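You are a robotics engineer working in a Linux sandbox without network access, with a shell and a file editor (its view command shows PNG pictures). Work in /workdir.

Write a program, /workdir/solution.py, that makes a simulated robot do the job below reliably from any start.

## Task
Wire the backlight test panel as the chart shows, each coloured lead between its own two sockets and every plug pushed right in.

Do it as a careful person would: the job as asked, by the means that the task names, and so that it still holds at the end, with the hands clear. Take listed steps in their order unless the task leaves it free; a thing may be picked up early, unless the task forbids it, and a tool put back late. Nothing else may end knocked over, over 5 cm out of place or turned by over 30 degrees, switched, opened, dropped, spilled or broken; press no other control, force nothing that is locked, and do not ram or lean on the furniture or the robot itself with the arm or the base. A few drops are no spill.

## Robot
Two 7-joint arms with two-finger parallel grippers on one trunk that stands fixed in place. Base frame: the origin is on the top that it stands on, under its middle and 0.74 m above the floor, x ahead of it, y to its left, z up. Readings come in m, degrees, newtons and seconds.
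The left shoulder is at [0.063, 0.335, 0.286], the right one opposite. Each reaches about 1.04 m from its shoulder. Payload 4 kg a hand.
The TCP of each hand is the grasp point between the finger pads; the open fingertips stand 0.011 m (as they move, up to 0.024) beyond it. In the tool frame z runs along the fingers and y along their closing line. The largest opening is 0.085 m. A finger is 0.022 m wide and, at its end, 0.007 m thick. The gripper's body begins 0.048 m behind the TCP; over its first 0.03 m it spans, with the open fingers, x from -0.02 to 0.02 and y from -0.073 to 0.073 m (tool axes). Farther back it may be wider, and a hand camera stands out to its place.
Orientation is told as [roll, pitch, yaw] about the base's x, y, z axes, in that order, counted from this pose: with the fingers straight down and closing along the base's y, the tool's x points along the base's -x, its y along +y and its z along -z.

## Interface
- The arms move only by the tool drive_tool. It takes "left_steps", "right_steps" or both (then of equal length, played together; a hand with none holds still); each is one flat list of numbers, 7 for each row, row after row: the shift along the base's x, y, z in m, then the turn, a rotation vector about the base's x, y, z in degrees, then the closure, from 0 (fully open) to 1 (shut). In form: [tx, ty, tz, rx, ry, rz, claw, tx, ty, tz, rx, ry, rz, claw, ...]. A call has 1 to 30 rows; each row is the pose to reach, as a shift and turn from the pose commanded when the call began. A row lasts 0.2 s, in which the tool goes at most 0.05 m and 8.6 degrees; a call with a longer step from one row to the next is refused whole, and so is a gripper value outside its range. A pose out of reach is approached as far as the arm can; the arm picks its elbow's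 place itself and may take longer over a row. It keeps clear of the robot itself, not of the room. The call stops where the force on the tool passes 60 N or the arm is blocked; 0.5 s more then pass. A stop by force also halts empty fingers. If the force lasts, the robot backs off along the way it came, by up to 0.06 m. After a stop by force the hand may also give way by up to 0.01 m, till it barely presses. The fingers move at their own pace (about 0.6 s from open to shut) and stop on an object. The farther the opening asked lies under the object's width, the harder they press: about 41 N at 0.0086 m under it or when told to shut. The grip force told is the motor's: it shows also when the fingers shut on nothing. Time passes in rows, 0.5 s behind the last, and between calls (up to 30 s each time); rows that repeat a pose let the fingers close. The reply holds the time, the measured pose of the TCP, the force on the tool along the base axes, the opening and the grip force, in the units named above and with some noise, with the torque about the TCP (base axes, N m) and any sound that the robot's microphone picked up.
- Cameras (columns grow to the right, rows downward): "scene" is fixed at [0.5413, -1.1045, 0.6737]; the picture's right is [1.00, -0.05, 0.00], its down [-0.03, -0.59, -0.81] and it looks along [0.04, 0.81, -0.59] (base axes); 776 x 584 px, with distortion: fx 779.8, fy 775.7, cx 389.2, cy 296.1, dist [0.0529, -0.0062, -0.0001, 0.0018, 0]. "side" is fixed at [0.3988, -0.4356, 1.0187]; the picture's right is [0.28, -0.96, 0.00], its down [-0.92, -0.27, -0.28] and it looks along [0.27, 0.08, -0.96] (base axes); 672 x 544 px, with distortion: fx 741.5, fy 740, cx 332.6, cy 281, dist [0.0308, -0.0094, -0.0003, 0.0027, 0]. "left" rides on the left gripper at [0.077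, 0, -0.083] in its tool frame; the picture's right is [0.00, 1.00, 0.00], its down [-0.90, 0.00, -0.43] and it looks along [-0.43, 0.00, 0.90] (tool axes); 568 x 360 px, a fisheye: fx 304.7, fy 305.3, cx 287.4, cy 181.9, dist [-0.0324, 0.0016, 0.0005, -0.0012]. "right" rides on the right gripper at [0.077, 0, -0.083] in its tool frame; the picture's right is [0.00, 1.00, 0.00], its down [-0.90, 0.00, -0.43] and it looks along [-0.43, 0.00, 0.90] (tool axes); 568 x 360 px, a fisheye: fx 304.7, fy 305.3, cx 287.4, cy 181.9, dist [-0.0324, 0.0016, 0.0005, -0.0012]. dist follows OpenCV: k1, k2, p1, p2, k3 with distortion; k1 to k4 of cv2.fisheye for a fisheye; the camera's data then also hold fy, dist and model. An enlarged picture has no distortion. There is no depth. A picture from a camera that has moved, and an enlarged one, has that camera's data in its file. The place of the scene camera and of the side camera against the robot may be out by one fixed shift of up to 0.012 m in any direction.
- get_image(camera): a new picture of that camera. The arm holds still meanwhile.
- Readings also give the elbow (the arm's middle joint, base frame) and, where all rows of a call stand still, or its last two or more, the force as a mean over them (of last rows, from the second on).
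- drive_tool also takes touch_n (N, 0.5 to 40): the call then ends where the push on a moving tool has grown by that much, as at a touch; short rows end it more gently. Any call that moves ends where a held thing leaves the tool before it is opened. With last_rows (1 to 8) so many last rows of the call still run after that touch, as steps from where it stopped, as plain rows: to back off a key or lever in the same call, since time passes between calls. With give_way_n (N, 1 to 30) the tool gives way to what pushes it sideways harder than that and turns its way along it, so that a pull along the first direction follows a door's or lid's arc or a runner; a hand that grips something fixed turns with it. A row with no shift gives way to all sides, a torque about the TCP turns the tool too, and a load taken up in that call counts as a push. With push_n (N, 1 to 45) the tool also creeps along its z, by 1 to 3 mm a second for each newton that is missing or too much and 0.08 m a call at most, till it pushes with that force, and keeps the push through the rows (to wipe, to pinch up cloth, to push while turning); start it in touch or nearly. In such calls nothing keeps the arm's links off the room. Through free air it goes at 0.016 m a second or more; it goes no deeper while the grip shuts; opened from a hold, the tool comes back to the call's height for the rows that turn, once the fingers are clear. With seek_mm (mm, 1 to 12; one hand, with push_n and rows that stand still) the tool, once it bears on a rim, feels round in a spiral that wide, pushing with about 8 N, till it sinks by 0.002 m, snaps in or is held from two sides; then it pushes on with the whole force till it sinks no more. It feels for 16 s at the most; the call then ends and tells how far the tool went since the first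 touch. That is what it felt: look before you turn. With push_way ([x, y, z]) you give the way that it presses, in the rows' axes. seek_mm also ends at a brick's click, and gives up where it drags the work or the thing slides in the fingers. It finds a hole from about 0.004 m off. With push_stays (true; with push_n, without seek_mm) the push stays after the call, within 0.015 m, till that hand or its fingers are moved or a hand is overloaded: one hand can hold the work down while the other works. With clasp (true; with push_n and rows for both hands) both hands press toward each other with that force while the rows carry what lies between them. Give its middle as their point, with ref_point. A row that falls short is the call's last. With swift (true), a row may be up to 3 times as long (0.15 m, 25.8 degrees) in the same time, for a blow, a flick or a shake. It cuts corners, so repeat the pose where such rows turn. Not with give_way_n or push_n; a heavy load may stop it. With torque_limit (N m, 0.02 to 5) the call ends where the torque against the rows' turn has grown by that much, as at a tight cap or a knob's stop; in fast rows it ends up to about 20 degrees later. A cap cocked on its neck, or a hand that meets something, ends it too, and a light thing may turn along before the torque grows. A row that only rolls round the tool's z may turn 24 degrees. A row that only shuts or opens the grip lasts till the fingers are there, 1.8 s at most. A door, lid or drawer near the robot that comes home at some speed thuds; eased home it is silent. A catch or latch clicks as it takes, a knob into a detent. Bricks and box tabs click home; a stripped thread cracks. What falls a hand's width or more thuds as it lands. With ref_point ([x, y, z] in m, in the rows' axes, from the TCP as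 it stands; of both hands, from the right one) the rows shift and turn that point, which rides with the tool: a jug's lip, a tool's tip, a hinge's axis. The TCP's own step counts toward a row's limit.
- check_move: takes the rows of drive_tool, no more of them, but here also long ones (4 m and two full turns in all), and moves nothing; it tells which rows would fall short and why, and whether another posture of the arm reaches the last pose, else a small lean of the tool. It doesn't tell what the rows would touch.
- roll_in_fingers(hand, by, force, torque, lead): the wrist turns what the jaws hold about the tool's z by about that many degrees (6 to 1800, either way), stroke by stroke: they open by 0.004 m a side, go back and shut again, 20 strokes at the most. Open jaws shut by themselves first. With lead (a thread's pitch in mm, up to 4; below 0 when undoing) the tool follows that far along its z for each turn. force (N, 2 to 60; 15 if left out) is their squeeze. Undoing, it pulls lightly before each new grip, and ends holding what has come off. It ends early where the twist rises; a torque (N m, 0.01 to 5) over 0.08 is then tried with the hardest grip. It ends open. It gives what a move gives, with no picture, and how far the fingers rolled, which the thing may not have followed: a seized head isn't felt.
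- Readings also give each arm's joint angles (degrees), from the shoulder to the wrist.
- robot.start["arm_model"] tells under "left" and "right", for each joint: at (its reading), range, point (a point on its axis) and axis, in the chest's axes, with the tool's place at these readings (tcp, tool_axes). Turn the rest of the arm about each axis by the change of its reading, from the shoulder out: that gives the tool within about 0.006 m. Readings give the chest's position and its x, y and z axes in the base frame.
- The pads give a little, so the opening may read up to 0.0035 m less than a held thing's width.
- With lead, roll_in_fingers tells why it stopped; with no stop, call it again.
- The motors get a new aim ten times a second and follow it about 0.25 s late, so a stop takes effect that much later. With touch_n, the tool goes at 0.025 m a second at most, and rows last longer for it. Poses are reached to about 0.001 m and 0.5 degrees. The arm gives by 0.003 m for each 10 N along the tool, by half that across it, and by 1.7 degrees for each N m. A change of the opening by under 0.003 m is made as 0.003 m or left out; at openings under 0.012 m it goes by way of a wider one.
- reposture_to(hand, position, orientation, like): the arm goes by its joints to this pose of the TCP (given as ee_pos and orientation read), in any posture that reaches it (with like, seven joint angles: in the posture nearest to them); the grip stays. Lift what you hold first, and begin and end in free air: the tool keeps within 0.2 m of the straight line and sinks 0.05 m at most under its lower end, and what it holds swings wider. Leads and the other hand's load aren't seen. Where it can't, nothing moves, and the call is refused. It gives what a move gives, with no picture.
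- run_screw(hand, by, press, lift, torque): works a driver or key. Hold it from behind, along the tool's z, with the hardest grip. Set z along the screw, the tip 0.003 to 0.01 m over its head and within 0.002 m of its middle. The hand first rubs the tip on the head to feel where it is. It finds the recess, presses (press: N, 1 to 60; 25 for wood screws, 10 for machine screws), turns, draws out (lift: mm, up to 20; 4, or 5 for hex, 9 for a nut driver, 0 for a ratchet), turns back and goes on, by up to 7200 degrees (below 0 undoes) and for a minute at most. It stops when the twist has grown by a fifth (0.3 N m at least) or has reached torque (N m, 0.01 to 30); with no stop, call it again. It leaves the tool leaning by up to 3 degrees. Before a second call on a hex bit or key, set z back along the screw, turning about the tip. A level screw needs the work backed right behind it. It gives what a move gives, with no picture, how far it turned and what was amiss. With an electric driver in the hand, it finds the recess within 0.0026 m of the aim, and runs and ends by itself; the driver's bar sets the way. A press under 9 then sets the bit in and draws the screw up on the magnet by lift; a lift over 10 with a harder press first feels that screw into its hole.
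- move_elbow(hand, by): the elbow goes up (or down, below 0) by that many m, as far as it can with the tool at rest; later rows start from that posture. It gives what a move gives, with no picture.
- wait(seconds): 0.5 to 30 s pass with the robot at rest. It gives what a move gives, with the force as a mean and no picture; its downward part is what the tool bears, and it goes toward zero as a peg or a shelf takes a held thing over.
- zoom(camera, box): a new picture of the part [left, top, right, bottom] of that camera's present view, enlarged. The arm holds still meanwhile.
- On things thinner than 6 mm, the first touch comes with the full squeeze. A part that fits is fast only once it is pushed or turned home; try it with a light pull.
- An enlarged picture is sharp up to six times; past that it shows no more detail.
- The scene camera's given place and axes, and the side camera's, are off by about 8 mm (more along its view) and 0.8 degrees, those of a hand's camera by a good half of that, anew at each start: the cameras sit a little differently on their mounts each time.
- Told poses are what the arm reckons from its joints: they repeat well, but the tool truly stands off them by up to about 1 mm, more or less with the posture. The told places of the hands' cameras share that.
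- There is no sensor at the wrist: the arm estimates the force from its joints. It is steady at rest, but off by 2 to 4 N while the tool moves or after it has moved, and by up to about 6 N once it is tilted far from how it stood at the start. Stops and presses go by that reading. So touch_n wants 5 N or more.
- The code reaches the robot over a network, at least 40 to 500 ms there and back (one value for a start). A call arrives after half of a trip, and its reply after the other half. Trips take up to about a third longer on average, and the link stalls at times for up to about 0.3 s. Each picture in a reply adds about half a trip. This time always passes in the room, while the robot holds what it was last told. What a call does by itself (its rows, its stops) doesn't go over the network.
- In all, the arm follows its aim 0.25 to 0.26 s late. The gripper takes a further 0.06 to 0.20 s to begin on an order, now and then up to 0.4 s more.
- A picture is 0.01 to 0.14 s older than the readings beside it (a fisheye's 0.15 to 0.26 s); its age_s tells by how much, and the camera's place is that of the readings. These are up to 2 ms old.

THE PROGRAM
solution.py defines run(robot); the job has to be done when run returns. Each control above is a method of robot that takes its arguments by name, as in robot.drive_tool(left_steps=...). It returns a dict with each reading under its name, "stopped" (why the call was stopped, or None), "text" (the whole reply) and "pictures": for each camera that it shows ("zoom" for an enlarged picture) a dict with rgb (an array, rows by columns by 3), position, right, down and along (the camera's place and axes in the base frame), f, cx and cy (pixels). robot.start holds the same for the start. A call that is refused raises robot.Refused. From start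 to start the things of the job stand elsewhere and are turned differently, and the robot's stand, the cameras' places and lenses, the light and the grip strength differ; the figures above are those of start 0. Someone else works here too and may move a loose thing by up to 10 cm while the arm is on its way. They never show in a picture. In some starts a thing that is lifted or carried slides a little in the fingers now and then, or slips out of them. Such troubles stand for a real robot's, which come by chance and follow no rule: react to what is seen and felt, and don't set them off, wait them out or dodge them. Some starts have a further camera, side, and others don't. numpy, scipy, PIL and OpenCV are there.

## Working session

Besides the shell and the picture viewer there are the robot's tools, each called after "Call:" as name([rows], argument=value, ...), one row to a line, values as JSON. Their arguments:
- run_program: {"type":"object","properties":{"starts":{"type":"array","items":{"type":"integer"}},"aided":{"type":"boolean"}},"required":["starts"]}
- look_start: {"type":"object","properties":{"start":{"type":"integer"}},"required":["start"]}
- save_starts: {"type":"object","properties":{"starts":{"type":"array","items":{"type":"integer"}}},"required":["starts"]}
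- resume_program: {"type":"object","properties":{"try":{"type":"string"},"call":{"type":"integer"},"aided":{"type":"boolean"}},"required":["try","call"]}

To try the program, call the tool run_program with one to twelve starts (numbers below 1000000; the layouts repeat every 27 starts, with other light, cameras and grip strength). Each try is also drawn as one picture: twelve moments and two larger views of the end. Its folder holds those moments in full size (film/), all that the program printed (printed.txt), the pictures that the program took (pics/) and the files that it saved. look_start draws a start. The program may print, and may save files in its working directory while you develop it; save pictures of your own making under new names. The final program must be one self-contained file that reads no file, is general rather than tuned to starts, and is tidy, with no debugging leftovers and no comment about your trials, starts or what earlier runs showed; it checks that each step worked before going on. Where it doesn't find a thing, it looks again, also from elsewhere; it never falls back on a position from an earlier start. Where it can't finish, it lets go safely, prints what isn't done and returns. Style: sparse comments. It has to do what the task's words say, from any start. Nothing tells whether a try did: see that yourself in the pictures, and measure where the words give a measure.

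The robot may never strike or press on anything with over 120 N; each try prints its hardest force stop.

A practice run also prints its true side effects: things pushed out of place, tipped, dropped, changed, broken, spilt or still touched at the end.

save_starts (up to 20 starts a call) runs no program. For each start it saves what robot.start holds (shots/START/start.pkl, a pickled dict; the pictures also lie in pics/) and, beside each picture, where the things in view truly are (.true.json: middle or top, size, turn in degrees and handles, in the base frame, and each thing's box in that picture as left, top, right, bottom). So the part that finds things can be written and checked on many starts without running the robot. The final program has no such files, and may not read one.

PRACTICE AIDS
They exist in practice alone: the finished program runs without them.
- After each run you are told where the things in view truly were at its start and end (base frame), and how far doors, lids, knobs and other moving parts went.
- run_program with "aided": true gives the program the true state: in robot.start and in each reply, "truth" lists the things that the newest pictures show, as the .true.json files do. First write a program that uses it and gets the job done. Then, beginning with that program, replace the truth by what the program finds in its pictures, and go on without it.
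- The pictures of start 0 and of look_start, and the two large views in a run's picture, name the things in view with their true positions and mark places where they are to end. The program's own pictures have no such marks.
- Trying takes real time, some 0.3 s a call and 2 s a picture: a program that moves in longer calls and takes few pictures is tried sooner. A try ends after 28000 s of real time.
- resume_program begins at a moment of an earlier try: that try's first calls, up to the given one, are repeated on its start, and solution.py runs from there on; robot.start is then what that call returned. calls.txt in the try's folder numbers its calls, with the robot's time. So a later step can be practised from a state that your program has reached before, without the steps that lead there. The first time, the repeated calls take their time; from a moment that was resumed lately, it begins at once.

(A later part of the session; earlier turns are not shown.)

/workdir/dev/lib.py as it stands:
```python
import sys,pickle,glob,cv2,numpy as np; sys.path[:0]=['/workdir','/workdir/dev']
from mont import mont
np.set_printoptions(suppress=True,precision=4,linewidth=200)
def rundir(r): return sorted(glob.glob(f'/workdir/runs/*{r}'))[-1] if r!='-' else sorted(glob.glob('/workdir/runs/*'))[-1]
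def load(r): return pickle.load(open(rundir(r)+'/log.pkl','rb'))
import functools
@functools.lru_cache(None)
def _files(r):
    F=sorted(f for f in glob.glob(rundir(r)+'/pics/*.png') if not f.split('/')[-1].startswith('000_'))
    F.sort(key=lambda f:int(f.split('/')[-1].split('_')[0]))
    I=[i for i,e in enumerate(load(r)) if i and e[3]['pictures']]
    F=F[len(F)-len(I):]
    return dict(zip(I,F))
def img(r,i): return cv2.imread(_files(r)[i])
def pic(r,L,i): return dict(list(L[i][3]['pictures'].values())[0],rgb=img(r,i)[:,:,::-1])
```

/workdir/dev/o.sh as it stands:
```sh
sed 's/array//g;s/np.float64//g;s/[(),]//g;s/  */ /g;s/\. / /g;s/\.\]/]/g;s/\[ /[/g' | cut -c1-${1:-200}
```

Call:
run_program(starts=[45,46,47,48,49,50,52,53,63,65], aided=true)

```text
start 45: the program ran to its end; ended at 400 s after 327 calls; force stops 0; side effects: none; picture: runs/030_start45/film.png
truly, at the start (base frame, m): red patch lead middle [0.63, -0.508, 0.003]; red banana plug middle [0.519, -0.368, 0.006], turned 114.0 degrees; red banana plug middle [0.742, -0.648, 0.006], turned 120.0 degrees; yellow patch lead middle [0.61, -0.338, 0.003]; yellow banana plug middle [0.483, -0.213, 0.006], turned 154.0 degrees; yellow banana plug middle [0.737, -0.464, 0.006], turned 160.0 degrees; green patch lead middle [0.522, -0.349, 0.003]; green banana plug middle [0.394, -0.224, 0.006], turned 121.0 degrees; green banana plug middle [0.65, -0.474, 0.006], turned 115.0 degrees; blue patch lead middle [0.598, -0.393, 0.003]; blue banana plug middle [0.484, -0.256, 0.006], turned 153.0 degrees; blue banana plug middle [0.711, -0.531, 0.006], turned 162.0 degrees; backlight test panel middle [0.698, -0.275, 0.028], turned -46.0 degrees; wiring chart middle [0.843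, -0.159, 0.133], turned -44.0 degrees
truly, at the end (base frame, m): red patch lead middle [0.637, -0.191, 0.122]; red banana plug middle [0.558, -0.171, 0.054], turned 43.0 degrees; red banana plug middle [0.627, -0.243, 0.054], turned 134.0 degrees; yellow patch lead middle [0.737, -0.321, 0.137]; yellow banana plug middle [0.657, -0.275, 0.054], turned 43.0 degrees; yellow banana plug middle [0.764, -0.388, 0.054], turned -136.0 degrees; green patch lead middle [0.739, -0.34, 0.136]; green banana plug middle [0.695, -0.316, 0.054], turned 133.0 degrees; green banana plug middle [0.795, -0.42, 0.054], turned -136.0 degrees; blue patch lead middle [0.678, -0.274, 0.126]; blue banana plug middle [0.588, -0.203, 0.054], turned 44.0 degrees; blue banana plug middle [0.726, -0.348, 0.054], turned 136.0 degrees; green lithium cell middle [0.906, -0.654, 0.038], turned -70.0 degrees; green lithium cell middle [0.937, -0.623, 0.038], turned -33.0 degrees; green lithium cell middle [0.931, -0.68, 0.038], turned -46.0 degrees; backlight test panel middle [0.698, -0.275, 0.028], turned -46.0 degrees

start 46: the program ran to its end; ended at 412 s after 329 calls; force stops 0; side effects: none; picture: runs/030_start46/film.png
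truly, at the start (base frame, m): red patch lead middle [0.539, -0.371, 0.003]; red banana plug middle [0.419, -0.238, 0.006], turned 118.0 degrees; red banana plug middle [0.658, -0.504, 0.006], turned 123.0 degrees; yellow patch lead middle [0.62, -0.331, 0.003]; yellow banana plug middle [0.495, -0.203, 0.006], turned 153.0 degrees; yellow banana plug middle [0.744, -0.459, 0.006], turned 159.0 degrees; green patch lead middle [0.579, -0.466, 0.003]; green banana plug middle [0.447, -0.346, 0.006], turned 124.0 degrees; green banana plug middle [0.711, -0.587, 0.006], turned 119.0 degrees; blue patch lead middle [0.662, -0.44, 0.003]; blue banana plug middle [0.545, -0.305, 0.006], turned 155.0 degrees; blue banana plug middle [0.779, -0.575, 0.006], turned 163.0 degrees
truly, at the end (base frame, m): red patch lead middle [0.647, -0.215, 0.098]; red banana plug middle [0.572, -0.181, 0.054], turned 43.0 degrees; red banana plug middle [0.641, -0.255, 0.054], turned 133.0 degrees; yellow patch lead middle [0.743, -0.324, 0.137]; yellow banana plug middle [0.671, -0.287, 0.054], turned 43.0 degrees; yellow banana plug middle [0.777, -0.401, 0.054], turned -135.0 degrees; green patch lead middle [0.752, -0.359, 0.141]; green banana plug middle [0.709, -0.328, 0.054], turned 132.0 degrees; green banana plug middle [0.807, -0.433, 0.054], turned -137.0 degrees; blue patch lead middle [0.692, -0.281, 0.129]; blue banana plug middle [0.602, -0.214, 0.054], turned 43.0 degrees; blue banana plug middle [0.739, -0.36, 0.054], turned -137.0 degrees; green lithium cell middle [0.906, -0.654, 0.038], turned -70.0 degrees; green lithium cell middle [0.937, -0.623, 0.038], turned -33.0 degrees; green lithium cell middle [0.931, -0.68, 0.038], turned -46.0 degrees; green lithium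 cell middle [0.962, -0.648, 0.038], turned -59.0 degrees

start 47: the program ran to its end; ended at 509 s after 327 calls; force stops 0; side effects: none; picture: runs/030_start47/film.png
truly, at the start (base frame, m): red patch lead middle [0.553, -0.48, 0.003]; red banana plug middle [0.426, -0.36, 0.006], turned 141.0 degrees; red banana plug middle [0.675, -0.606, 0.006], turned 149.0 degrees; yellow patch lead middle [0.6, -0.395, 0.003]; yellow banana plug middle [0.473, -0.269, 0.006], turned 154.0 degrees; yellow banana plug middle [0.726, -0.521, 0.006], turned 160.0 degrees; green patch lead middle [0.486, -0.43, 0.004]; green banana plug middle [0.336, -0.335, 0.006], turned 168.0 degrees; green banana plug middle [0.634, -0.53, 0.006], turned 10.0 degrees; blue patch lead middle [0.623, -0.479, 0.003]; blue banana plug middle [0.5, -0.349, 0.006], turned 157.0 degrees; blue banana plug middle [0.745, -0.609, 0.006], turned 166.0 degrees; backlight test panel middle [0.679, -0.317, 0.028], turned -44.0 degrees
truly, at the end (base frame, m): red patch lead middle [0.615, -0.238, 0.124]; red banana plug middle [0.534, -0.22, 0.054], turned 46.0 degrees; red banana plug middle [0.607, -0.289, 0.054], turned 137.0 degrees; yellow patch lead middle [0.716, -0.369, 0.142]; yellow banana plug middle [0.638, -0.319, 0.054], turned 46.0 degrees; yellow banana plug middle [0.751, -0.427, 0.054], turned -133.0 degrees; green patch lead middle [0.716, -0.391, 0.141]; green banana plug middle [0.679, -0.358, 0.054], turned 136.0 degrees; green banana plug middle [0.783, -0.457, 0.054], turned -134.0 degrees; blue patch lead middle [0.659, -0.318, 0.126]; blue banana plug middle [0.566, -0.25, 0.054], turned 46.0 degrees; blue banana plug middle [0.711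, -0.388, 0.054], turned 138.0 degrees; green lithium cell middle [0.906, -0.725, 0.038], turned -70.0 degrees; green lithium cell middle [0.937, -0.694, 0.038], turned -33.0 degrees; backlight test panel middle [0.679, -0.317, 0.028], turned -44.0 degrees; green lithium cell middle [0.931, -0.75, 0.038], turned -46.0 degrees

start 48: the program ran to its end; ended at 478 s after 370 calls; force stops 0; side effects: none; picture: runs/030_start48/film.png
truly, at the start (base frame, m): red patch lead middle [0.498, -0.365, 0.003]; red banana plug middle [0.355, -0.259, 0.006], turned 125.0 degrees; red banana plug middle [0.64, -0.475, 0.006], turned 122.0 degrees; yellow patch lead middle [0.636, -0.37, 0.003]; yellow banana plug middle [0.509, -0.245, 0.006], turned 149.0 degrees; yellow banana plug middle [0.763, -0.496, 0.006], turned 146.0 degrees; green patch lead middle [0.565, -0.455, 0.003]; green banana plug middle [0.424, -0.344, 0.006], turned 117.0 degrees; green banana plug middle [0.707, -0.562, 0.006], turned 128.0 degrees; blue patch lead middle [0.548, -0.337, 0.003]; blue banana plug middle [0.399, -0.239, 0.006], turned 167.0 degrees; blue banana plug middle [0.696, -0.436, 0.006], turned 147.0 degrees
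truly, at the end (base frame, m): red patch lead middle [0.631, -0.191, 0.136]; red banana plug middle [0.56, -0.171, 0.054], turned 46.0 degrees; red banana plug middle [0.631, -0.241, 0.054], turned 135.0 degrees; yellow patch lead middle [0.741, -0.325, 0.14]; yellow banana plug middle [0.662, -0.272, 0.054], turned 45.0 degrees; yellow banana plug middle [0.772, -0.382, 0.054], turned -134.0 degrees; green patch lead middle [0.74, -0.344, 0.14]; green banana plug middle [0.701, -0.312, 0.054], turned 135.0 degrees; green banana plug middle [0.803, -0.414, 0.054], turned -134.0 degrees; blue patch lead middle [0.673, -0.248, 0.128]; blue banana plug middle [0.591, -0.202, 0.054], turned 135.0 degrees; blue banana plug middle [0.733, -0.343, 0.054], turned -137.0 degrees; green lithium cell middle [0.906, -0.654, 0.038], turned -70.0 degrees; green lithium cell middle [0.937, -0.623, 0.038], turned -33.0 degrees; green lithium cell middle [0.931, -0.68, 0.038], turned -46.0 degrees; green lithium cell middle [0.962, -0.648, 0.038], turned -59.0 degrees

start 49: the program ran to its end; ended at 505 s after 328 calls; force stops 0; side effects: none; picture: runs/030_start49/film.png
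truly, at the start (base frame, m): red patch lead middle [0.684, -0.436, 0.003]; red banana plug middle [0.524, -0.357, 0.006], turned 162.0 degrees; red banana plug middle [0.843, -0.517, 0.006], turned 101.0 degrees; yellow patch lead middle [0.608, -0.325, 0.003]; yellow banana plug middle [0.484, -0.197, 0.006], turned 151.0 degrees; yellow banana plug middle [0.733, -0.453, 0.006], turned 159.0 degrees; green patch lead middle [0.462, -0.37, 0.003]; green banana plug middle [0.339, -0.241, 0.006], turned 120.0 degrees; green banana plug middle [0.585, -0.499, 0.006], turned 115.0 degrees; blue patch lead middle [0.702, -0.465, 0.004]; blue banana plug middle [0.577, -0.338, 0.006], turned -47.0 degrees; blue banana plug middle [0.829, -0.59, 0.006], turned -40.0 degrees
truly, at the end (base frame, m): red patch lead middle [0.61, -0.204, 0.092]; red banana plug middle [0.545, -0.158, 0.054], turned -136.0 degrees; red banana plug middle [0.615, -0.229, 0.054], turned -136.0 degrees; yellow patch lead middle [0.726, -0.307, 0.138]; yellow banana plug middle [0.646, -0.26, 0.054], turned 44.0 degrees; yellow banana plug middle [0.756, -0.371, 0.054], turned -136.0 degrees; green patch lead middle [0.725, -0.331, 0.14]; green banana plug middle [0.686, -0.3, 0.054], turned 135.0 degrees; green banana plug middle [0.787, -0.402, 0.054], turned -135.0 degrees; blue patch lead middle [0.665, -0.252, 0.135]; blue banana plug middle [0.576, -0.189, 0.054], turned 44.0 degrees; blue banana plug middle [0.717, -0.331, 0.054], turned -134.0 degrees; green lithium cell middle [0.906, -0.654, 0.038], turned -70.0 degrees; green lithium cell middle [0.937, -0.623, 0.038], turned -33.0 degrees; backlight test panel middle [0.687, -0.259, 0.028], turned -45.0 degrees; green lithium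 cell middle [0.931, -0.68, 0.038], turned -46.0 degrees

start 50: the program ran to its end; ended at 466 s after 367 calls; force stops 0; side effects: none; picture: runs/030_start50/film.png
truly, at the start (base frame, m): red patch lead middle [0.537, -0.411, 0.003]; red banana plug middle [0.41, -0.286, 0.006], turned 114.0 degrees; red banana plug middle [0.664, -0.536, 0.006], turned 167.0 degrees; yellow patch lead middle [0.562, -0.322, 0.004]; yellow banana plug middle [0.449, -0.187, 0.006], turned 154.0 degrees; yellow banana plug middle [0.631, -0.479, 0.006], turned -108.0 degrees; green patch lead middle [0.509, -0.439, 0.003]; green banana plug middle [0.383, -0.312, 0.006], turned 121.0 degrees; green banana plug middle [0.634, -0.566, 0.006], turned 116.0 degrees; blue patch lead middle [0.659, -0.407, 0.003]; blue banana plug middle [0.535, -0.279, 0.006], turned -22.0 degrees; blue banana plug middle [0.781, -0.537, 0.006], turned 162.0 degrees; wiring chart middle [0.796, -0.115, 0.133], turned -46.0 degrees
truly, at the end (base frame, m): red patch lead middle [0.661, -0.234, 0.141]; red banana plug middle [0.593, -0.208, 0.054], turned 47.0 degrees; red banana plug middle [0.663, -0.28, 0.054], turned 136.0 degrees; yellow patch lead middle [0.769, -0.362, 0.138]; yellow banana plug middle [0.694, -0.311, 0.054], turned -135.0 degrees; yellow banana plug middle [0.803, -0.422, 0.054], turned -45.0 degrees; green patch lead middle [0.784, -0.371, 0.135]; green banana plug middle [0.733, -0.351, 0.054], turned 133.0 degrees; green banana plug middle [0.834, -0.454, 0.054], turned -137.0 degrees; blue patch lead middle [0.687, -0.294, 0.11]; blue banana plug middle [0.624, -0.24, 0.054], turned 134.0 degrees; blue banana plug middle [0.764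, -0.383, 0.054], turned -135.0 degrees; green lithium cell middle [0.906, -0.654, 0.038], turned -70.0 degrees; green lithium cell middle [0.937, -0.623, 0.038], turned -33.0 degrees; green lithium cell middle [0.931, -0.68, 0.038], turned -46.0 degrees; green lithium cell middle [0.962, -0.648, 0.038], turned -59.0 degrees

start 52: the program ran to its end; ended at 395 s after 325 calls; force stops 0; side effects: none; picture: runs/030_start52/film.png
truly, at the start (base frame, m): red patch lead middle [0.627, -0.446, 0.003]; red banana plug middle [0.498, -0.323, 0.006], turned 111.0 degrees; red banana plug middle [0.756, -0.569, 0.006], turned 117.0 degrees; yellow patch lead middle [0.653, -0.374, 0.003]; yellow banana plug middle [0.531, -0.244, 0.006], turned 152.0 degrees; yellow banana plug middle [0.775, -0.504, 0.006], turned 158.0 degrees; green patch lead middle [0.605, -0.51, 0.003]; green banana plug middle [0.473, -0.39, 0.006], turned 124.0 degrees; green banana plug middle [0.738, -0.629, 0.006], turned 119.0 degrees; blue patch lead middle [0.539, -0.311, 0.003]; blue banana plug middle [0.435, -0.167, 0.006], turned 129.0 degrees; blue banana plug middle [0.643, -0.457, 0.006], turned 142.0 degrees
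truly, at the end (base frame, m): red patch lead middle [0.653, -0.192, 0.126]; red banana plug middle [0.575, -0.172, 0.054], turned 45.0 degrees; red banana plug middle [0.646, -0.243, 0.054], turned 135.0 degrees; yellow patch lead middle [0.759, -0.325, 0.138]; yellow banana plug middle [0.677, -0.274, 0.054], turned 45.0 degrees; yellow banana plug middle [0.787, -0.384, 0.054], turned -136.0 degrees; green patch lead middle [0.756, -0.348, 0.142]; green banana plug middle [0.716, -0.313, 0.054], turned 135.0 degrees; green banana plug middle [0.818, -0.415, 0.054], turned -135.0 degrees; blue patch lead middle [0.7, -0.268, 0.125]; blue banana plug middle [0.606, -0.203, 0.054], turned 45.0 degrees; blue banana plug middle [0.747, -0.344, 0.054], turned -136.0 degrees; green lithium cell middle [0.906, -0.654, 0.038], turned -70.0 degrees; green lithium cell middle [0.937, -0.623, 0.038], turned -33.0 degrees; green lithium cell middle [0.931, -0.68, 0.038], turned -46.0 degrees; green lithium cell middle [0.962, -0.648, 0.038], turned -59.0 degrees

start 53: the program ran to its end; ended at 482 s after 384 calls; force stops 0; side effects: none; picture: runs/030_start53/film.png
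truly, at the start (base frame, m): red patch lead middle [0.53, -0.338, 0.003]; red banana plug middle [0.426, -0.193, 0.006], turned 112.0 degrees; red banana plug middle [0.634, -0.484, 0.006], turned 117.0 degrees; yellow patch lead middle [0.629, -0.358, 0.003]; yellow banana plug middle [0.505, -0.23, 0.006], turned 159.0 degrees; yellow banana plug middle [0.752, -0.487, 0.006], turned 163.0 degrees; green patch lead middle [0.521, -0.43, 0.003]; green banana plug middle [0.403, -0.295, 0.006], turned 117.0 degrees; green banana plug middle [0.638, -0.564, 0.006], turned 113.0 degrees; blue patch lead middle [0.584, -0.278, 0.004]; blue banana plug middle [0.505, -0.118, 0.008], turned 116.0 degrees; blue banana plug middle [0.665, -0.438, 0.006], turned -82.0 degrees; backlight test panel middle [0.708, -0.279, 0.028], turned -47.0 degrees
truly, at the end (base frame, m): red patch lead middle [0.623, -0.192, 0.149]; red banana plug middle [0.575, -0.168, 0.054], turned 42.0 degrees; red banana plug middle [0.641, -0.243, 0.054], turned -138.0 degrees; yellow patch lead middle [0.732, -0.307, 0.113]; yellow banana plug middle [0.67, -0.276, 0.054], turned 43.0 degrees; yellow banana plug middle [0.774, -0.393, 0.054], turned -136.0 degrees; green patch lead middle [0.74, -0.343, 0.11]; green banana plug middle [0.708, -0.318, 0.054], turned 131.0 degrees; green banana plug middle [0.803, -0.426, 0.054], turned -138.0 degrees; blue patch lead middle [0.697, -0.25, 0.12]; blue banana plug middle [0.604, -0.201, 0.054], turned 44.0 degrees; blue banana plug middle [0.737, -0.351, 0.054], turned -140.0 degrees; green lithium cell middle [0.906, -0.654, 0.038], turned -70.0 degrees; green lithium cell middle [0.937, -0.623, 0.038], turned -33.0 degrees; green lithium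 cell middle [0.931, -0.68, 0.038], turned -46.0 degrees; backlight test panel middle [0.711, -0.277, 0.028], turned -48.0 degrees

start 63: the program ran to its end; ended at 532 s after 368 calls; force stops 0; side effects: none; picture: runs/030_start63/film.png
truly, at the start (base frame, m): red patch lead middle [0.589, -0.406, 0.003]; red banana plug middle [0.461, -0.299, 0.006], turned -24.0 degrees; red banana plug middle [0.696, -0.542, 0.006], turned -20.0 degrees; yellow patch lead middle [0.585, -0.291, 0.003]; yellow banana plug middle [0.458, -0.182, 0.006], turned 43.0 degrees; yellow banana plug middle [0.703, -0.405, 0.006], turned 47.0 degrees; green patch lead middle [0.515, -0.331, 0.003]; green banana plug middle [0.403, -0.195, 0.006], turned 64.0 degrees; green banana plug middle [0.639, -0.454, 0.006], turned -40.0 degrees; blue patch lead middle [0.565, -0.28, 0.004]; blue banana plug middle [0.474, -0.126, 0.006], turned 77.0 degrees; blue banana plug middle [0.66, -0.432, 0.006], turned 143.0 degrees
truly, at the end (base frame, m): red patch lead middle [0.624, -0.241, 0.11]; red banana plug middle [0.562, -0.17, 0.054], turned 134.0 degrees; red banana plug middle [0.632, -0.241, 0.054], turned 45.0 degrees; yellow patch lead middle [0.734, -0.297, 0.132]; yellow banana plug middle [0.663, -0.273, 0.054], turned 131.0 degrees; yellow banana plug middle [0.772, -0.384, 0.054], turned -137.0 degrees; green patch lead middle [0.759, -0.328, 0.131]; green banana plug middle [0.803, -0.416, 0.054], turned 45.0 degrees; green banana plug middle [0.702, -0.313, 0.054], turned -136.0 degrees; blue patch lead middle [0.688, -0.266, 0.126]; blue banana plug middle [0.593, -0.201, 0.054], turned 44.0 degrees; blue banana plug middle [0.733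, -0.344, 0.054], turned -136.0 degrees; green lithium cell middle [0.906, -0.654, 0.038], turned -70.0 degrees; green lithium cell middle [0.937, -0.623, 0.038], turned -33.0 degrees; green lithium cell middle [0.931, -0.68, 0.038], turned -46.0 degrees; backlight test panel middle [0.704, -0.272, 0.028], turned -46.0 degrees

start 65: the program ran to its end; ended at 506 s after 344 calls; force stops 0; side effects: none; picture: runs/030_start65/film.png
truly, at the start (base frame, m): red patch lead middle [0.513, -0.414, 0.003]; red banana plug middle [0.391, -0.284, 0.006], turned 119.0 degrees; red banana plug middle [0.635, -0.545, 0.006], turned 124.0 degrees; yellow patch lead middle [0.609, -0.355, 0.003]; yellow banana plug middle [0.483, -0.229, 0.006], turned 153.0 degrees; yellow banana plug middle [0.734, -0.482, 0.006], turned 160.0 degrees; green patch lead middle [0.504, -0.517, 0.003]; green banana plug middle [0.373, -0.396, 0.006], turned 123.0 degrees; green banana plug middle [0.634, -0.639, 0.006], turned 119.0 degrees; blue patch lead middle [0.652, -0.452, 0.003]; blue banana plug middle [0.519, -0.332, 0.006], turned 162.0 degrees; blue banana plug middle [0.784, -0.572, 0.006], turned 170.0 degrees; wiring chart middle [0.837, -0.224, 0.133], turned -45.0 degrees
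truly, at the end (base frame, m): red patch lead middle [0.643, -0.268, 0.14]; red banana plug middle [0.575, -0.242, 0.054], turned 47.0 degrees; red banana plug middle [0.646, -0.313, 0.054], turned 135.0 degrees; yellow patch lead middle [0.726, -0.386, 0.079]; yellow banana plug middle [0.677, -0.344, 0.054], turned 45.0 degrees; yellow banana plug middle [0.787, -0.455, 0.054], turned -45.0 degrees; green patch lead middle [0.759, -0.415, 0.141]; green banana plug middle [0.717, -0.384, 0.054], turned 135.0 degrees; green banana plug middle [0.818, -0.486, 0.054], turned -135.0 degrees; blue patch lead middle [0.696, -0.329, 0.133]; blue banana plug middle [0.606, -0.274, 0.054], turned 45.0 degrees; blue banana plug middle [0.747, -0.415, 0.054], turned -135.0 degrees; green lithium cell middle [0.906, -0.725, 0.038], turned -70.0 degrees; green lithium cell middle [0.937, -0.694, 0.038], turned -33.0 degrees; green lithium cell middle [0.931, -0.75, 0.038], turned -46.0 degrees; green lithium cell middle [0.962, -0.719, 0.038], turned -59.0 degrees
```

```bash
cd /workdir/dev; cat > r.sh <<'E'
python3 /workdir/dev/rep.py $1 | sed 's/Trying again: //; s/All four leads.*/OK/' | sh /workdir/dev/o.sh 400 | tr '\n' ' ' | sed 's/== /\n== /g; s/  */ /g'
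E
sh r.sh 030
```

```text
== 030_start45 34:y3-1mm17N 68:y61mm20N 103:b1-0mm23N 139:b5-0mm18N 174:g7-0mm15N 209:g40mm18N 244:r0-0mm24N 280:r2-0mm20N [327] OK 
== 030_start46 34:y3-0mm10N 68:y6-0mm19N 105:b5-1mm22N 141:b1-0mm21N 176:r00mm23N 211:r2-0mm14N 245:g7-1mm19N 282:g4-1mm19N [329] OK 
== 030_start47 34:y3-0mm19N 69:y61mm9N 103:b1-0mm14N 137:b51mm22N 173:g70mm16N 210:g4-0mm10N 244:r00mm18N 279:r20mm24N [327] OK 
== 030_start48 34:b5-6mm42N NOSNAP i5[3.7] i5[3.7None] i5[3.7None4.3] [84] pull [0.1 3.1 0.1] 0.012 0mm19N 113:b1-0mm24N 148:y30mm17N 182:y6-1mm21N 218:r00mm19N 252:r2-0mm18N 286:g7-1mm19N 323:g4-1mm21N [370] OK 
== 030_start49 34:y30mm15N 68:y6-1mm11N 102:b5-1mm20N 138:b10mm22N 173:r2-0mm23N 209:r0-0mm23N 244:g7-1mm21N 281:g4-1mm19N [328] OK 
== 030_start50 34:r0-0mm23N 69:r2<nohole><slid 0.84 7mm 14d><nohole>-2mm24N 110:g7-1mm20N 147:g4-1mm20N 183:b5 212:y3-0mm21N 247:y6-1mm19N 283:b5-1mm22N 320:b10mm22N [367] OK 
== 030_start52 34:y30mm21N 69:y60mm21N 105:b11mm20N 140:b5-0mm22N 175:r00mm20N 209:r21mm20N 243:g70mm21N 278:g4-0mm22N [325] OK 
== 030_start53 [34] free 0.0 ['blue'] [48] turn 87 87 [49] turn 87 0 [50] draw [1.2455 -2.7801 -1.7 ] None [63] free 0.035 [] [71] both [-170 -11 64] [-18 0 5] [157 -12 54] [16 8 -6] None [72] both [-169 -11 63] [-31 1 7] [157 -14 54] [22 2 -2] None [73] both [-169 -8 67] [-31 3 -7] [156 -13 59] [23 4 -11] None [74] both [-168 -7 74] [-6 1 2] [161 -10 66] [-2 -0 0] stopped in row 16 left hand: the arm was blocked [75] both [-168 -7 72] [-25 4 7] [158 -12 59] [18 -3 8] None [76] both [-170 -9 72] [-4 4 -2] [159 -5 53] [10 5 5] None [86] free 0.0 [] 90:b51mm20N 125:b1-0mm20N 160:y30mm22N 195:y60mm19N 230:r0<slid 0.78 0mm 1d>1mm23N 266:r2-1mm21N 301:g70mm14N 336:g4-0mm22N [384] OK 
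== 030_start63 34:b1-0mm21N 71:b51mm17N 106:y61mm20N 143:y3-0mm19N 178:g4 210:g7-0mm19N 247:g4-1mm19N 283:r00mm26N 320:r2-0mm23N [368] OK 
== 030_start65 34:b5-1mm17N 69:b1-0mm13N 103:r0-1mm19N 138:r2-1mm18N 173:y3<nohole>-1mm23N 214:y6-1mm15N 253:g7-1mm19N 290:g4<nohole>-1mm22N [344] OK 
```

```bash
cd /workdir && wc -l src.py && sed -n 1,480p src.py
```

```text
1356 src.py
"""Wires the backlight test panel as its chart shows.

The right hand's camera is calibrated on the sockets, reads the chart and finds the plugs.
Each plug is gripped at a slant where it lies, turned upright and pushed in from the front.
"""
import itertools
from contextlib import contextmanager, suppress

import cv2
import numpy as np
from scipy import ndimage
from scipy.optimize import least_squares
from scipy.spatial.transform import Rotation

X, Y, UP = np.eye(3)
FINGERS_DOWN = np.diag([-1.0, 1.0, -1.0])
FULL_OPENING = 0.085
FINGER_TIP, OPEN_FINGER_TIP, FINGER_HALF = 0.024, 0.011, 0.011
WRIST_BACK, WRIST_REACH = 0.31, (0.26, 0.715)
ARM_GIVE = 0.0007

# Panel frame: origin on the table under the middle of the socket row, x along it, y to the back.
MODULE_X = (-0.15, -0.05, 0.05, 0.15)
MODULE_RGB = np.array([(65, 65, 67), (144, 143, 141), (244, 235, 201), (70, 115, 167)], float)
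SOCKET_X = [middle + side for middle in MODULE_X for side in (-0.022, 0.022)]
SOCKET_NAMES = [f"{name} {pole}" for name in ("SUPPLY", "BALLAST", "METER", "STRIP") for pole in "+-"]
PANEL_TOP, COLLAR = 0.042, 0.0078
RED_MARKS = [(x, 0, PANEL_TOP) for x in SOCKET_X[::2]] + [(x, 0.062, PANEL_TOP) for x in (-0.173, -0.155)]
BOARD = ((-0.205, -0.032, 0.0), (0.205, 0.092, 0.016))
FRONT_FOOT = np.array([0.185, -0.012, 0.0])
MODULES = ((-0.194, -0.022, 0.0), (0.194, 0.082, PANEL_TOP))
FITTINGS = ((-0.14, 0.045, 0.0), (-0.015, 0.075, 0.06))
BEHIND = ((-0.33, 0.11, 0.0), (0.33, 0.4, 0.27))

# Plug frame: origin where the pin leaves the body, z along the pin.
PIN, BODY, BOOT, BODY_HALF = 0.0165, 0.030, 0.0105, 0.006
GRIP_BACK = 0.0265
LEAD_SPAN = 0.24

HUES = {"red": (-18, 14, 0.45), "yellow": (40, 64, 0.5),
        "green": (105, 160, 0.33), "blue": (219, 240, 0.42)}


class Setback(Exception):
    """A step did not work; the job may go on after a new look."""


class OutOfReach(Setback):
    """The arm does not get to a pose."""


# ---------------------------------------------------------------- geometry

def unit(v):
    return np.asarray(v, float) / np.linalg.norm(v)


def turn(axis, degrees):
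    return Rotation.from_rotvec(np.asarray(axis) * degrees, degrees=True).as_matrix()


def axes(z, x):
    """Rotation whose z is as given and whose x is as near as can be to the given one."""
    z = unit(z)
    x = unit(x - (x @ z) * z)
    return np.column_stack([x, np.cross(z, x), z])


def lattice(low, high, step):
    ticks = [np.linspace(a, b, int(np.ceil((b - a) / step - 1e-6)) + 1) for a, b in zip(low, high)]
    return np.stack(np.meshgrid(*ticks, indexing="ij"), -1)


def gap_to_box(points, box):
    return np.maximum(np.subtract(box[0], points), np.subtract(points, box[1])).max(-1)


class Pose:
    def __init__(self, p=(0, 0, 0), R=np.eye(3)):
        self.p, self.R = np.array(p, float), R
        self.x, self.y, self.z = R.T

    def __matmul__(self, other):
        return Pose(self(other.p), self.R @ other.R)

    def __call__(self, points):
        return np.asarray(points) @ self.R.T + self.p

    def local(self, points):
        return (np.asarray(points) - self.p) @ self.R

    def inverse(self):
        return Pose(-self.p @ self.R, self.R.T)

    def shifted(self, by):
        return Pose(self.p + by, self.R)

    def nudged(self, six):
        return self @ Pose(six[:3], cv2.Rodrigues(np.array(six[3:6], float))[0])


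def flat_pose(x, y, degrees):
    return Pose((x, y, 0), turn(UP, degrees))


def heading(pose):
    return np.degrees(np.arctan2(pose.x[1], pose.x[0]))


def middle_of(plug):
    return plug((0, 0, -BODY / 2))


def steps(start, goal, shift, degrees, long_way=False):
    """Poses along a straight line; the tool swings the shortest way and rolls either way round."""
    normal = np.cross(start.z, goal.z) + 1e-12
    swing = np.degrees(np.arctan2(np.linalg.norm(normal), start.z @ goal.z))
    rest = (turn(unit(normal), swing) @ start.R).T @ goal.R
    roll = np.degrees(np.arctan2(rest[1, 0], rest[0, 0]))
    if long_way:
        roll -= np.copysign(360, roll)
    count = max(np.linalg.norm(goal.p - start.p) / shift, np.hypot(swing, roll) / degrees, 1)
    return [Pose(start.p + t * (goal.p - start.p),
                 turn(unit(normal), t * swing) @ start.R @ turn(UP, t * roll))
            for t in np.linspace(0, 1, int(np.ceil(count)) + 1)[1:]]


def grip_pose(slant, depth):
    """The tool in the plug's frame: slant to the pin, lowest finger corner depth past its axis."""
    R = axes(turn(Y, -slant) @ UP, -UP)
    return Pose((-depth, 0, -GRIP_BACK) - R @ (FINGER_HALF, 0, FINGER_TIP), R)


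USUAL_HOLD = grip_pose(68, 0.0045).inverse()


def squared(held):
    """A plug's pose in the tool's frame once the pads have centred it and turned it flat."""
    return Pose(held.p * (1, 0, 1), axes(held.z * (1, 0, 1), -UP))


def raised(tool, by):
    return tool.shifted(by * unit(UP - tool.z))


def hand_points(opening):
    """Points that fill the gripper, its camera and the wrist, in the tool's frame."""
    pad = opening / 2
    boxes = [((-0.011, pad, -0.014), (0.011, pad + 0.007, FINGER_TIP), 0.007),
             ((-0.008, pad, -0.018), (0.008, pad + 0.013, 0.014), 0.013),
             ((-0.014, pad, -0.04), (0.014, pad + 0.032, -0.02), 0.016),
             ((-0.02, 0, -0.09), (0.02, 0.068, -0.055), 0.024),
             ((-0.056, 0, -0.125), (0.1, 0.016, -0.086), 0.02),
             ((-0.04, 0, -0.18), (0.085, 0.045, -0.125), 0.03)]
    half = np.vstack([lattice(*box).reshape(-1, 3) for box in boxes])
    return np.vstack([half, half * (1, -1, 1)])


# ---------------------------------------------------------------- pictures

class View:
    def __init__(self, picture, mount_error=np.zeros(6), white=np.ones(3)):
        self.data, self.white = picture, white
        self.rgb = np.asarray(picture["rgb"], np.float32)
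        told_axes = np.column_stack([picture[key] for key in ("right", "down", "along")])
        self.told = Pose(picture["position"], Rotation.from_matrix(told_axes).as_matrix())
        self.pose = self.told.nudged(mount_error)
        self.f = picture["f"]
        self.centre = np.array([picture["cx"], picture["cy"]])
        self._masks, self._edges = {}, {}

    def image_of(self, local):
        xy = local[..., :2] / np.maximum(local[..., 2:], 1e-3)
        r = np.linalg.norm(xy, axis=-1, keepdims=True) + 1e-12
        if "dist" in self.data:
            k1, k2 = self.data["dist"][:2]
            t = np.arctan(r) if self.data.get("model") == "fisheye" else np.minimum(r, 1.5)
            xy = xy * t * (1 + k1 * t ** 2 + k2 * t ** 4) / r
        return self.centre + xy * (self.f, self.data.get("fy", self.f))

    def project(self, points):
        return self.image_of(self.pose.local(points))

    def shows(self, point):
        pixel = self.project(point)
        return np.all((pixel > 0) & (pixel < self.rgb.shape[1::-1]))

    def ray(self, pixel):
        return unit(self.pose.R @ np.append((pixel - self.centre) / self.f, 1))

    def at_height(self, pixel, z):
        ray = self.ray(pixel)
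        return self.pose.p + ray * (z - self.pose.p[2]) / ray[2]

    def pixel_size(self, point):
        return self.pose.local(point)[2] / self.f

    def sample(self, points, image=None):
        """The picture's values at a two-dimensional array of points."""
        pixels = self.project(points).astype(np.float32)
        return cv2.remap(self.rgb if image is None else image, pixels, None, cv2.INTER_LINEAR)

    def mask(self, colour):
        if not self._masks:
            smooth = cv2.GaussianBlur(self.rgb / np.float32(255 * self.white), (0, 0), 0.7)
            hue, saturation, value = cv2.split(cv2.cvtColor(smooth, cv2.COLOR_RGB2HSV))
            for name, (low, high, least) in HUES.items():
                found = ((hue - low) % 360 < high - low) & (saturation > least) & (value > 0.13)
                self._masks[name] = cv2.medianBlur(found.astype(np.uint8), 3)
        return self._masks[colour]

    def other_leads(self, colour):
        return cv2.dilate(sum(self.mask(name) for name in HUES if name != colour), np.ones((5, 5)))

    def edge_distance(self, colour, near):
        """Pixels to the colour's outline, negative inside; glints and crossing cords are bridged."""
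        if colour not in self._edges:
            size = int(0.007 / self.pixel_size(near)) | 1
            closed = cv2.morphologyEx(self.mask(colour), cv2.MORPH_CLOSE, np.ones((size, size)))
            mask = self.mask(colour) | (closed & self.other_leads(colour))
            gaps, _ = ndimage.label(1 - mask)
            mask[~np.isin(gaps, gaps[cv2.distanceTransform(1 - mask, cv2.DIST_L2, 3) > size / 6])] = 1
            outside, inside = (cv2.distanceTransform(m, cv2.DIST_L2, 5) for m in (1 - mask, mask))
            signed = np.clip(outside - inside + mask - 0.5, -500, 500)
            self._edges[colour] = cv2.GaussianBlur(signed, (0, 0), 1)
        return self._edges[colour]


def find_panel(view):
    """The likeliest rough pose of the panel in a picture, and how well it matches."""
    step = 0.004
    patch = lattice((-0.192, -0.02, PANEL_TOP), (0.192, 0.08, PANEL_TOP), step)[:, :, 0]
    x, y = patch[..., 0], patch[..., 1]
    looks = np.full(patch.shape, 70, np.float32)
    for middle, rgb in zip(MODULE_X, MODULE_RGB):
        looks[abs(x - middle) < 0.044] = rgb
        looks[np.hypot(x - middle + 0.022, y) < 0.0075] = (200, 60, 55)
        looks[np.hypot(x - middle - 0.022, y) < 0.0075] = 65
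    looks[(abs(y - 0.06) < 0.009) & ((x > 0.107) | (abs(x + 0.05) < 0.03))] = 235
    looks = cv2.GaussianBlur(looks, (0, 0), 0.8)

    def match(about, reach):
        area = about(lattice((-reach, -reach, PANEL_TOP), (reach, reach, PANEL_TOP), step)[:, :, 0])
        seen = view.sample(area)
        scores = cv2.matchTemplate(vivid(seen), vivid(looks), cv2.TM_CCOEFF_NORMED)
        i, j = np.unravel_index(scores.argmax(), scores.shape)
        return scores[i, j], Pose(area[i, j] - about.R @ patch[0, 0], about.R)

    def vivid(rgb):
        return rgb - 0.65 * rgb.mean(-1, keepdims=True)

    def best(matches):
        return max(matches, key=lambda found: found[0])

    _, pose = best(match(flat_pose(0.55, -0.25, angle), 0.6) for angle in range(-180, 1, 8))
    return best(match(flat_pose(*pose.p[:2], heading(pose) + more), 0.24) for more in range(-6, 7))


def find_socket(view, panel, index, reach):
    """The middle of an empty socket, by its silver ring, within reach of where it should be."""
    step, half = 0.00025, 20
    spot = np.array([SOCKET_X[index], 0, PANEL_TOP])
    radius = step * np.hypot(*np.mgrid[-half:half + 1, -half:half + 1])
    looks = np.where(abs(radius - 0.0027) < 0.0004, 200, 60).astype(np.float32)
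    looks = cv2.GaussianBlur(looks, (0, 0), max(0.8 * view.pixel_size(panel(spot)) / step, 1))
    margin = np.array([1, 1, 0]) * (reach + half * step)
    area = panel(lattice(spot - margin, spot + margin, step)[:, :, 0])
    seen = cv2.GaussianBlur(view.sample(area)[..., 1], (0, 0), 0.7)
    scores = cv2.matchTemplate(seen, looks, cv2.TM_CCOEFF_NORMED)
    i, j = np.unravel_index(scores.argmax(), scores.shape)
    return area[i + half, j + half] if scores[i, j] > 0.68 else None


def find_collar(view, panel, index, reach):
    """The middle of a socket with a plug in it, by the bright rim that shows round the plug."""
    rays = np.array([turn(UP, side + angle) @ -Y for side in (-90, 0, 90) for angle in range(-24, 25, 4)])
    spot = np.array([SOCKET_X[index], 0, PANEL_TOP])
    margin = (reach, reach, 0)
    places = lattice(spot - margin, spot + margin, 0.0002).reshape(-1, 1, 3)
    band = max(0.0008, 2 * view.pixel_size(panel(spot)))
    rim, inner = (view.sample(panel(places + r * rays))[..., 1] for r in (COLLAR, COLLAR - band))
    hidden = view.sample(panel(places + COLLAR * rays), view.other_leads("red")) > 0
    scores = np.where(hidden, 0.1, np.clip(np.log((rim + 10) / (inner + 10)), -0.5, 0.5)).mean(1)
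    scores -= 0.1 * np.sum((places[:, 0] - spot) ** 2, axis=1) / reach ** 2
    if scores.max() < 0.23:
        return None
    best = places[scores.argmax(), 0]
    good = places[scores > scores.max() - 0.03, 0]
    return panel(good[np.linalg.norm(good - best, axis=1) < 0.0015].mean(0))


def socket_sightings(views, panel, reach, filled=()):
    found = [(view, k, (find_collar if k in filled else find_socket)(view, panel, k, reach))
             for view in views for k in range(8) if view.shows(panel((SOCKET_X[k], 0, PANEL_TOP)))]
    return [sighting for sighting in found if sighting[2] is not None]


def fit_panel(panel, sightings):
    """The panel's pose by its sockets, or None unless four of them agree."""
    if len(sightings) < 4:
        return None
    spots = np.array([(SOCKET_X[k], 0, PANEL_TOP) for _, k, _ in sightings])
    seen = np.array([point for _, _, point in sightings])

    def moved(v):
        return panel @ flat_pose(v[0] / 1000, v[1] / 1000, v[2])

    def misfit(v):
        return np.append(1000 * (moved(v)(spots) - seen), v * (0.02, 0.02, 0.1))

    pose = moved(least_squares(misfit, np.zeros(3), loss="soft_l1", f_scale=0.5).x)
    agree = np.linalg.norm(pose(spots) - seen, axis=1) < 0.002
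    return pose if len(set(spots[agree, 0])) >= 4 else None


def calibrate(panel, sightings):
    """The hand camera's error on its mount, the panel's pose, and the misfit left in mm."""
    pixels = [view.project(point) for view, _, point in sightings]

    def unpack(v):
        return v[:6] / 1000, panel @ flat_pose(v[6] / 1000, v[7] / 1000, v[8])

    def misfit(v):
        error, pose = unpack(v)
        out = [v[:6] * np.repeat([0.05, 0.03], 3)]
        for (view, k, point), pixel in zip(sightings, pixels):
            local = view.told.nudged(error).local(pose((SOCKET_X[k], 0, PANEL_TOP)))
            out.append((view.image_of(local) - pixel) * view.pixel_size(point) * 1000)
        return np.concatenate(out)

    fit = least_squares(misfit, np.zeros(9), loss="soft_l1", f_scale=0.4)
    return (*unpack(fit.x), np.percentile(abs(fit.fun), 75))


def thick_parts(view, colour, near, radius):
    """The two end pixels of each patch of the colour that a disc of this radius fits into."""
    cores = view.edge_distance(colour, near) < -radius / view.pixel_size(near)
    labels, count = ndimage.label(cores, np.ones((3, 3)))
    for label in range(1, count + 1):
        pixels = np.argwhere(labels == label)[:, ::-1]
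        if len(pixels) > 3:
            middle = pixels.mean(0)
            way = np.linalg.eigh(np.cov(pixels.T))[1][:, 1]
            along = (pixels - middle) @ way
            yield np.array([middle + along.min() * way, middle + along.max() * way])


def read_chart(view, near):
    """The colour that the chart shows at each socket, or None."""
    size = view.pixel_size(near)
    dots = [(ends.mean(0), colour) for colour in HUES
            for ends in thick_parts(view, colour, near, 0.0038)
            if np.linalg.norm(ends[1] - ends[0]) * size < 0.016]
    dots.sort(key=lambda dot: dot[0][0])
    for (first, _), (last, _) in itertools.combinations(dots, 2):
        across = unit(last - first)[::-1] * (1, -1)
        row = [dot for dot in dots if abs((dot[0] - first) @ across) * size < 0.004]
        if sorted(colour for _, colour in row) != sorted(2 * list(HUES)):
            continue
        pixels = np.array([pixel for pixel, _ in row])
        gaps = np.linalg.norm(np.diff(pixels, axis=0), axis=1)
        if gaps.max() > 2 * gaps.min():
            continue
        between = ((pixels[0::2] + pixels[1::2]) / 2).astype(int)
        boxes = cv2.blur(view.rgb, (5, 5))[between[:, 1], between[:, 0]] / view.white
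        boxes *= MODULE_RGB.mean() / boxes.mean()
        order = min(itertools.permutations(range(4)),
                    key=lambda picks: np.linalg.norm(boxes[list(picks)] - MODULE_RGB))
        return [row[2 * box + side][1] for box in order for side in (0, 1)]
    return None


def plug_shape():
    """Surface points of the plug's two convex parts: the rounded body and the boot."""
    rounding = 0.0017
    ball = np.array([unit(v) for v in itertools.product((-1, 0, 1), repeat=3) if any(v)])
    flat = BODY_HALF - rounding
    corners = itertools.product((-flat, flat), (-flat, flat), (-rounding, rounding - BODY))
    ring = np.array([turn(UP, angle) @ X for angle in range(0, 360, 20)])
    return (np.vstack([corner + rounding * ball for corner in corners]),
            np.vstack([0.004 * ring - BODY * UP, 0.0024 * ring - (BODY + BOOT) * UP]))


PLUG_SHAPE = plug_shape()


def plug_outline(view, plug):
    """Evenly spread points of the plug, in its frame, that lie on its outline in the view."""
    size = view.pixel_size(plug.p)
    rims, hulls = [], []
    for part in PLUG_SHAPE:
        pixels = view.project(plug(part)).astype(np.float32)
        loop = cv2.convexHull(pixels, returnPoints=False).ravel()
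        hulls.append(pixels[loop])
        loop = np.append(loop, loop[0])
        run = np.append(0, np.linalg.norm(np.diff(pixels[loop], axis=0), axis=1).cumsum())
        ticks = np.arange(0, run[-1], 0.001 / size)
        rims.append(np.column_stack([np.interp(ticks, run, c) for c in part[loop].T]))
    return np.array([point for rim, other in zip(rims, hulls[::-1])
                     for point, pixel in zip(rim, view.project(plug(rim)))
                     if point[2] > 0.0005 - BODY - BOOT
                     and cv2.pointPolygonTest(other, tuple(pixel), False) < 0])


def fit_plug(views, colour, guess, slack, trusted=None):
    """Fits the plug's outline to the views. Slack is in mm and degrees, along and about its axes.

    Gives the pose and the share of the outline that the pictures bear out.
    """
    scale = np.multiply(slack, np.repeat([0.001, np.pi / 180], 3))
    to_middle = Pose(-UP * BODY / 2)

    def posed(v):
        return (guess @ to_middle).nudged(v * scale) @ to_middle.inverse()

    def off_edge(v):
        plug = posed(v)
        return np.concatenate([
            1000 * view.pixel_size(guess.p) * ndimage.map_coordinates(
                view.edge_distance(colour, guess.p), view.project(plug(rim)).T[::-1],
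                output=float, order=1, mode="nearest")
            for view, rim in zip(views, rims)])

    def in_sight(v, off):
        crossed = [view.sample(posed(v)(rim)[None], view.other_leads(colour))[0]
                   for view, rim in zip(views, rims)]
        return (np.concatenate(crossed) == 0) | (off < 0.5)

    v = np.zeros(6)
    for softness in (4, 2, 1, 0.5, 0.3):
        rims = [plug_outline(view, posed(v)) for view in views]
        if trusted:
            rims = [rim[trusted(rim)] for rim in rims]
        if min(map(len, rims)) < 5:
            return guess, 0.0
        for _ in range(4):
            off = off_edge(v)
            slopes = np.column_stack([(off_edge(v + 0.01 * e) - off) / 0.01 for e in np.eye(6)])
            weighted = slopes.T * in_sight(v, off) / (1 + (off / softness) ** 2)
            change = np.linalg.solve(weighted @ slopes + 0.3 * np.eye(6), weighted @ off + 0.3 * v)
            v -= change / max(1, abs(change).max())
    off = off_edge(v)
    on_edge = abs(off) < 0.45 + 700 * views[0].pixel_size(guess.p)
    return posed(v), on_edge.mean() / max(0.7, np.mean(on_edge | in_sight(v, off)))


def plug_along(middle, way):
    return Pose(middle + unit(way) * BODY / 2, axes(way, UP + 1e-3 * X))


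def clear_of_pads(rim):
    return (abs(rim[:, 1]) < 0.005) | (rim[:, 2] < 0.003 - BODY)


def clear_of_collar(rim):
    return rim[:, 2] < -0.008


def best_fit(views, colour, guesses, slack, trusted=None):
    fits = [fit_plug(views, colour, guess, slack, trusted) for guess in guesses]
    return max(fits, key=lambda fit: fit[1], default=(None, 0))


def spot_plugs(views, colour, near):
    """Rough poses of what may be plugs of a colour lying on the table, and how well each fits."""
    fits = []
    for view in views:
        for ends in thick_parts(view, colour, near, 0.0042):
            a, b = (view.at_height(pixel, BODY_HALF) for pixel in ends)
            if np.linalg.norm(b - a) < 0.05:
                guesses = [plug_along((a + b) / 2, way) for way in (b - a, a - b)]
                fits.append(best_fit([view], colour, guesses, (4, 6, 6, 20, 10, 20)))
    plugs = []
    for plug, share in sorted(fits, key=lambda fit: -fit[1]):
        if all(np.linalg.norm(middle_of(plug) - middle_of(other)) > 0.011 for other, _ in plugs):
            plugs.append((plug, share))
    return plugs


def standing_plug(view, colour, socket, facing):
```

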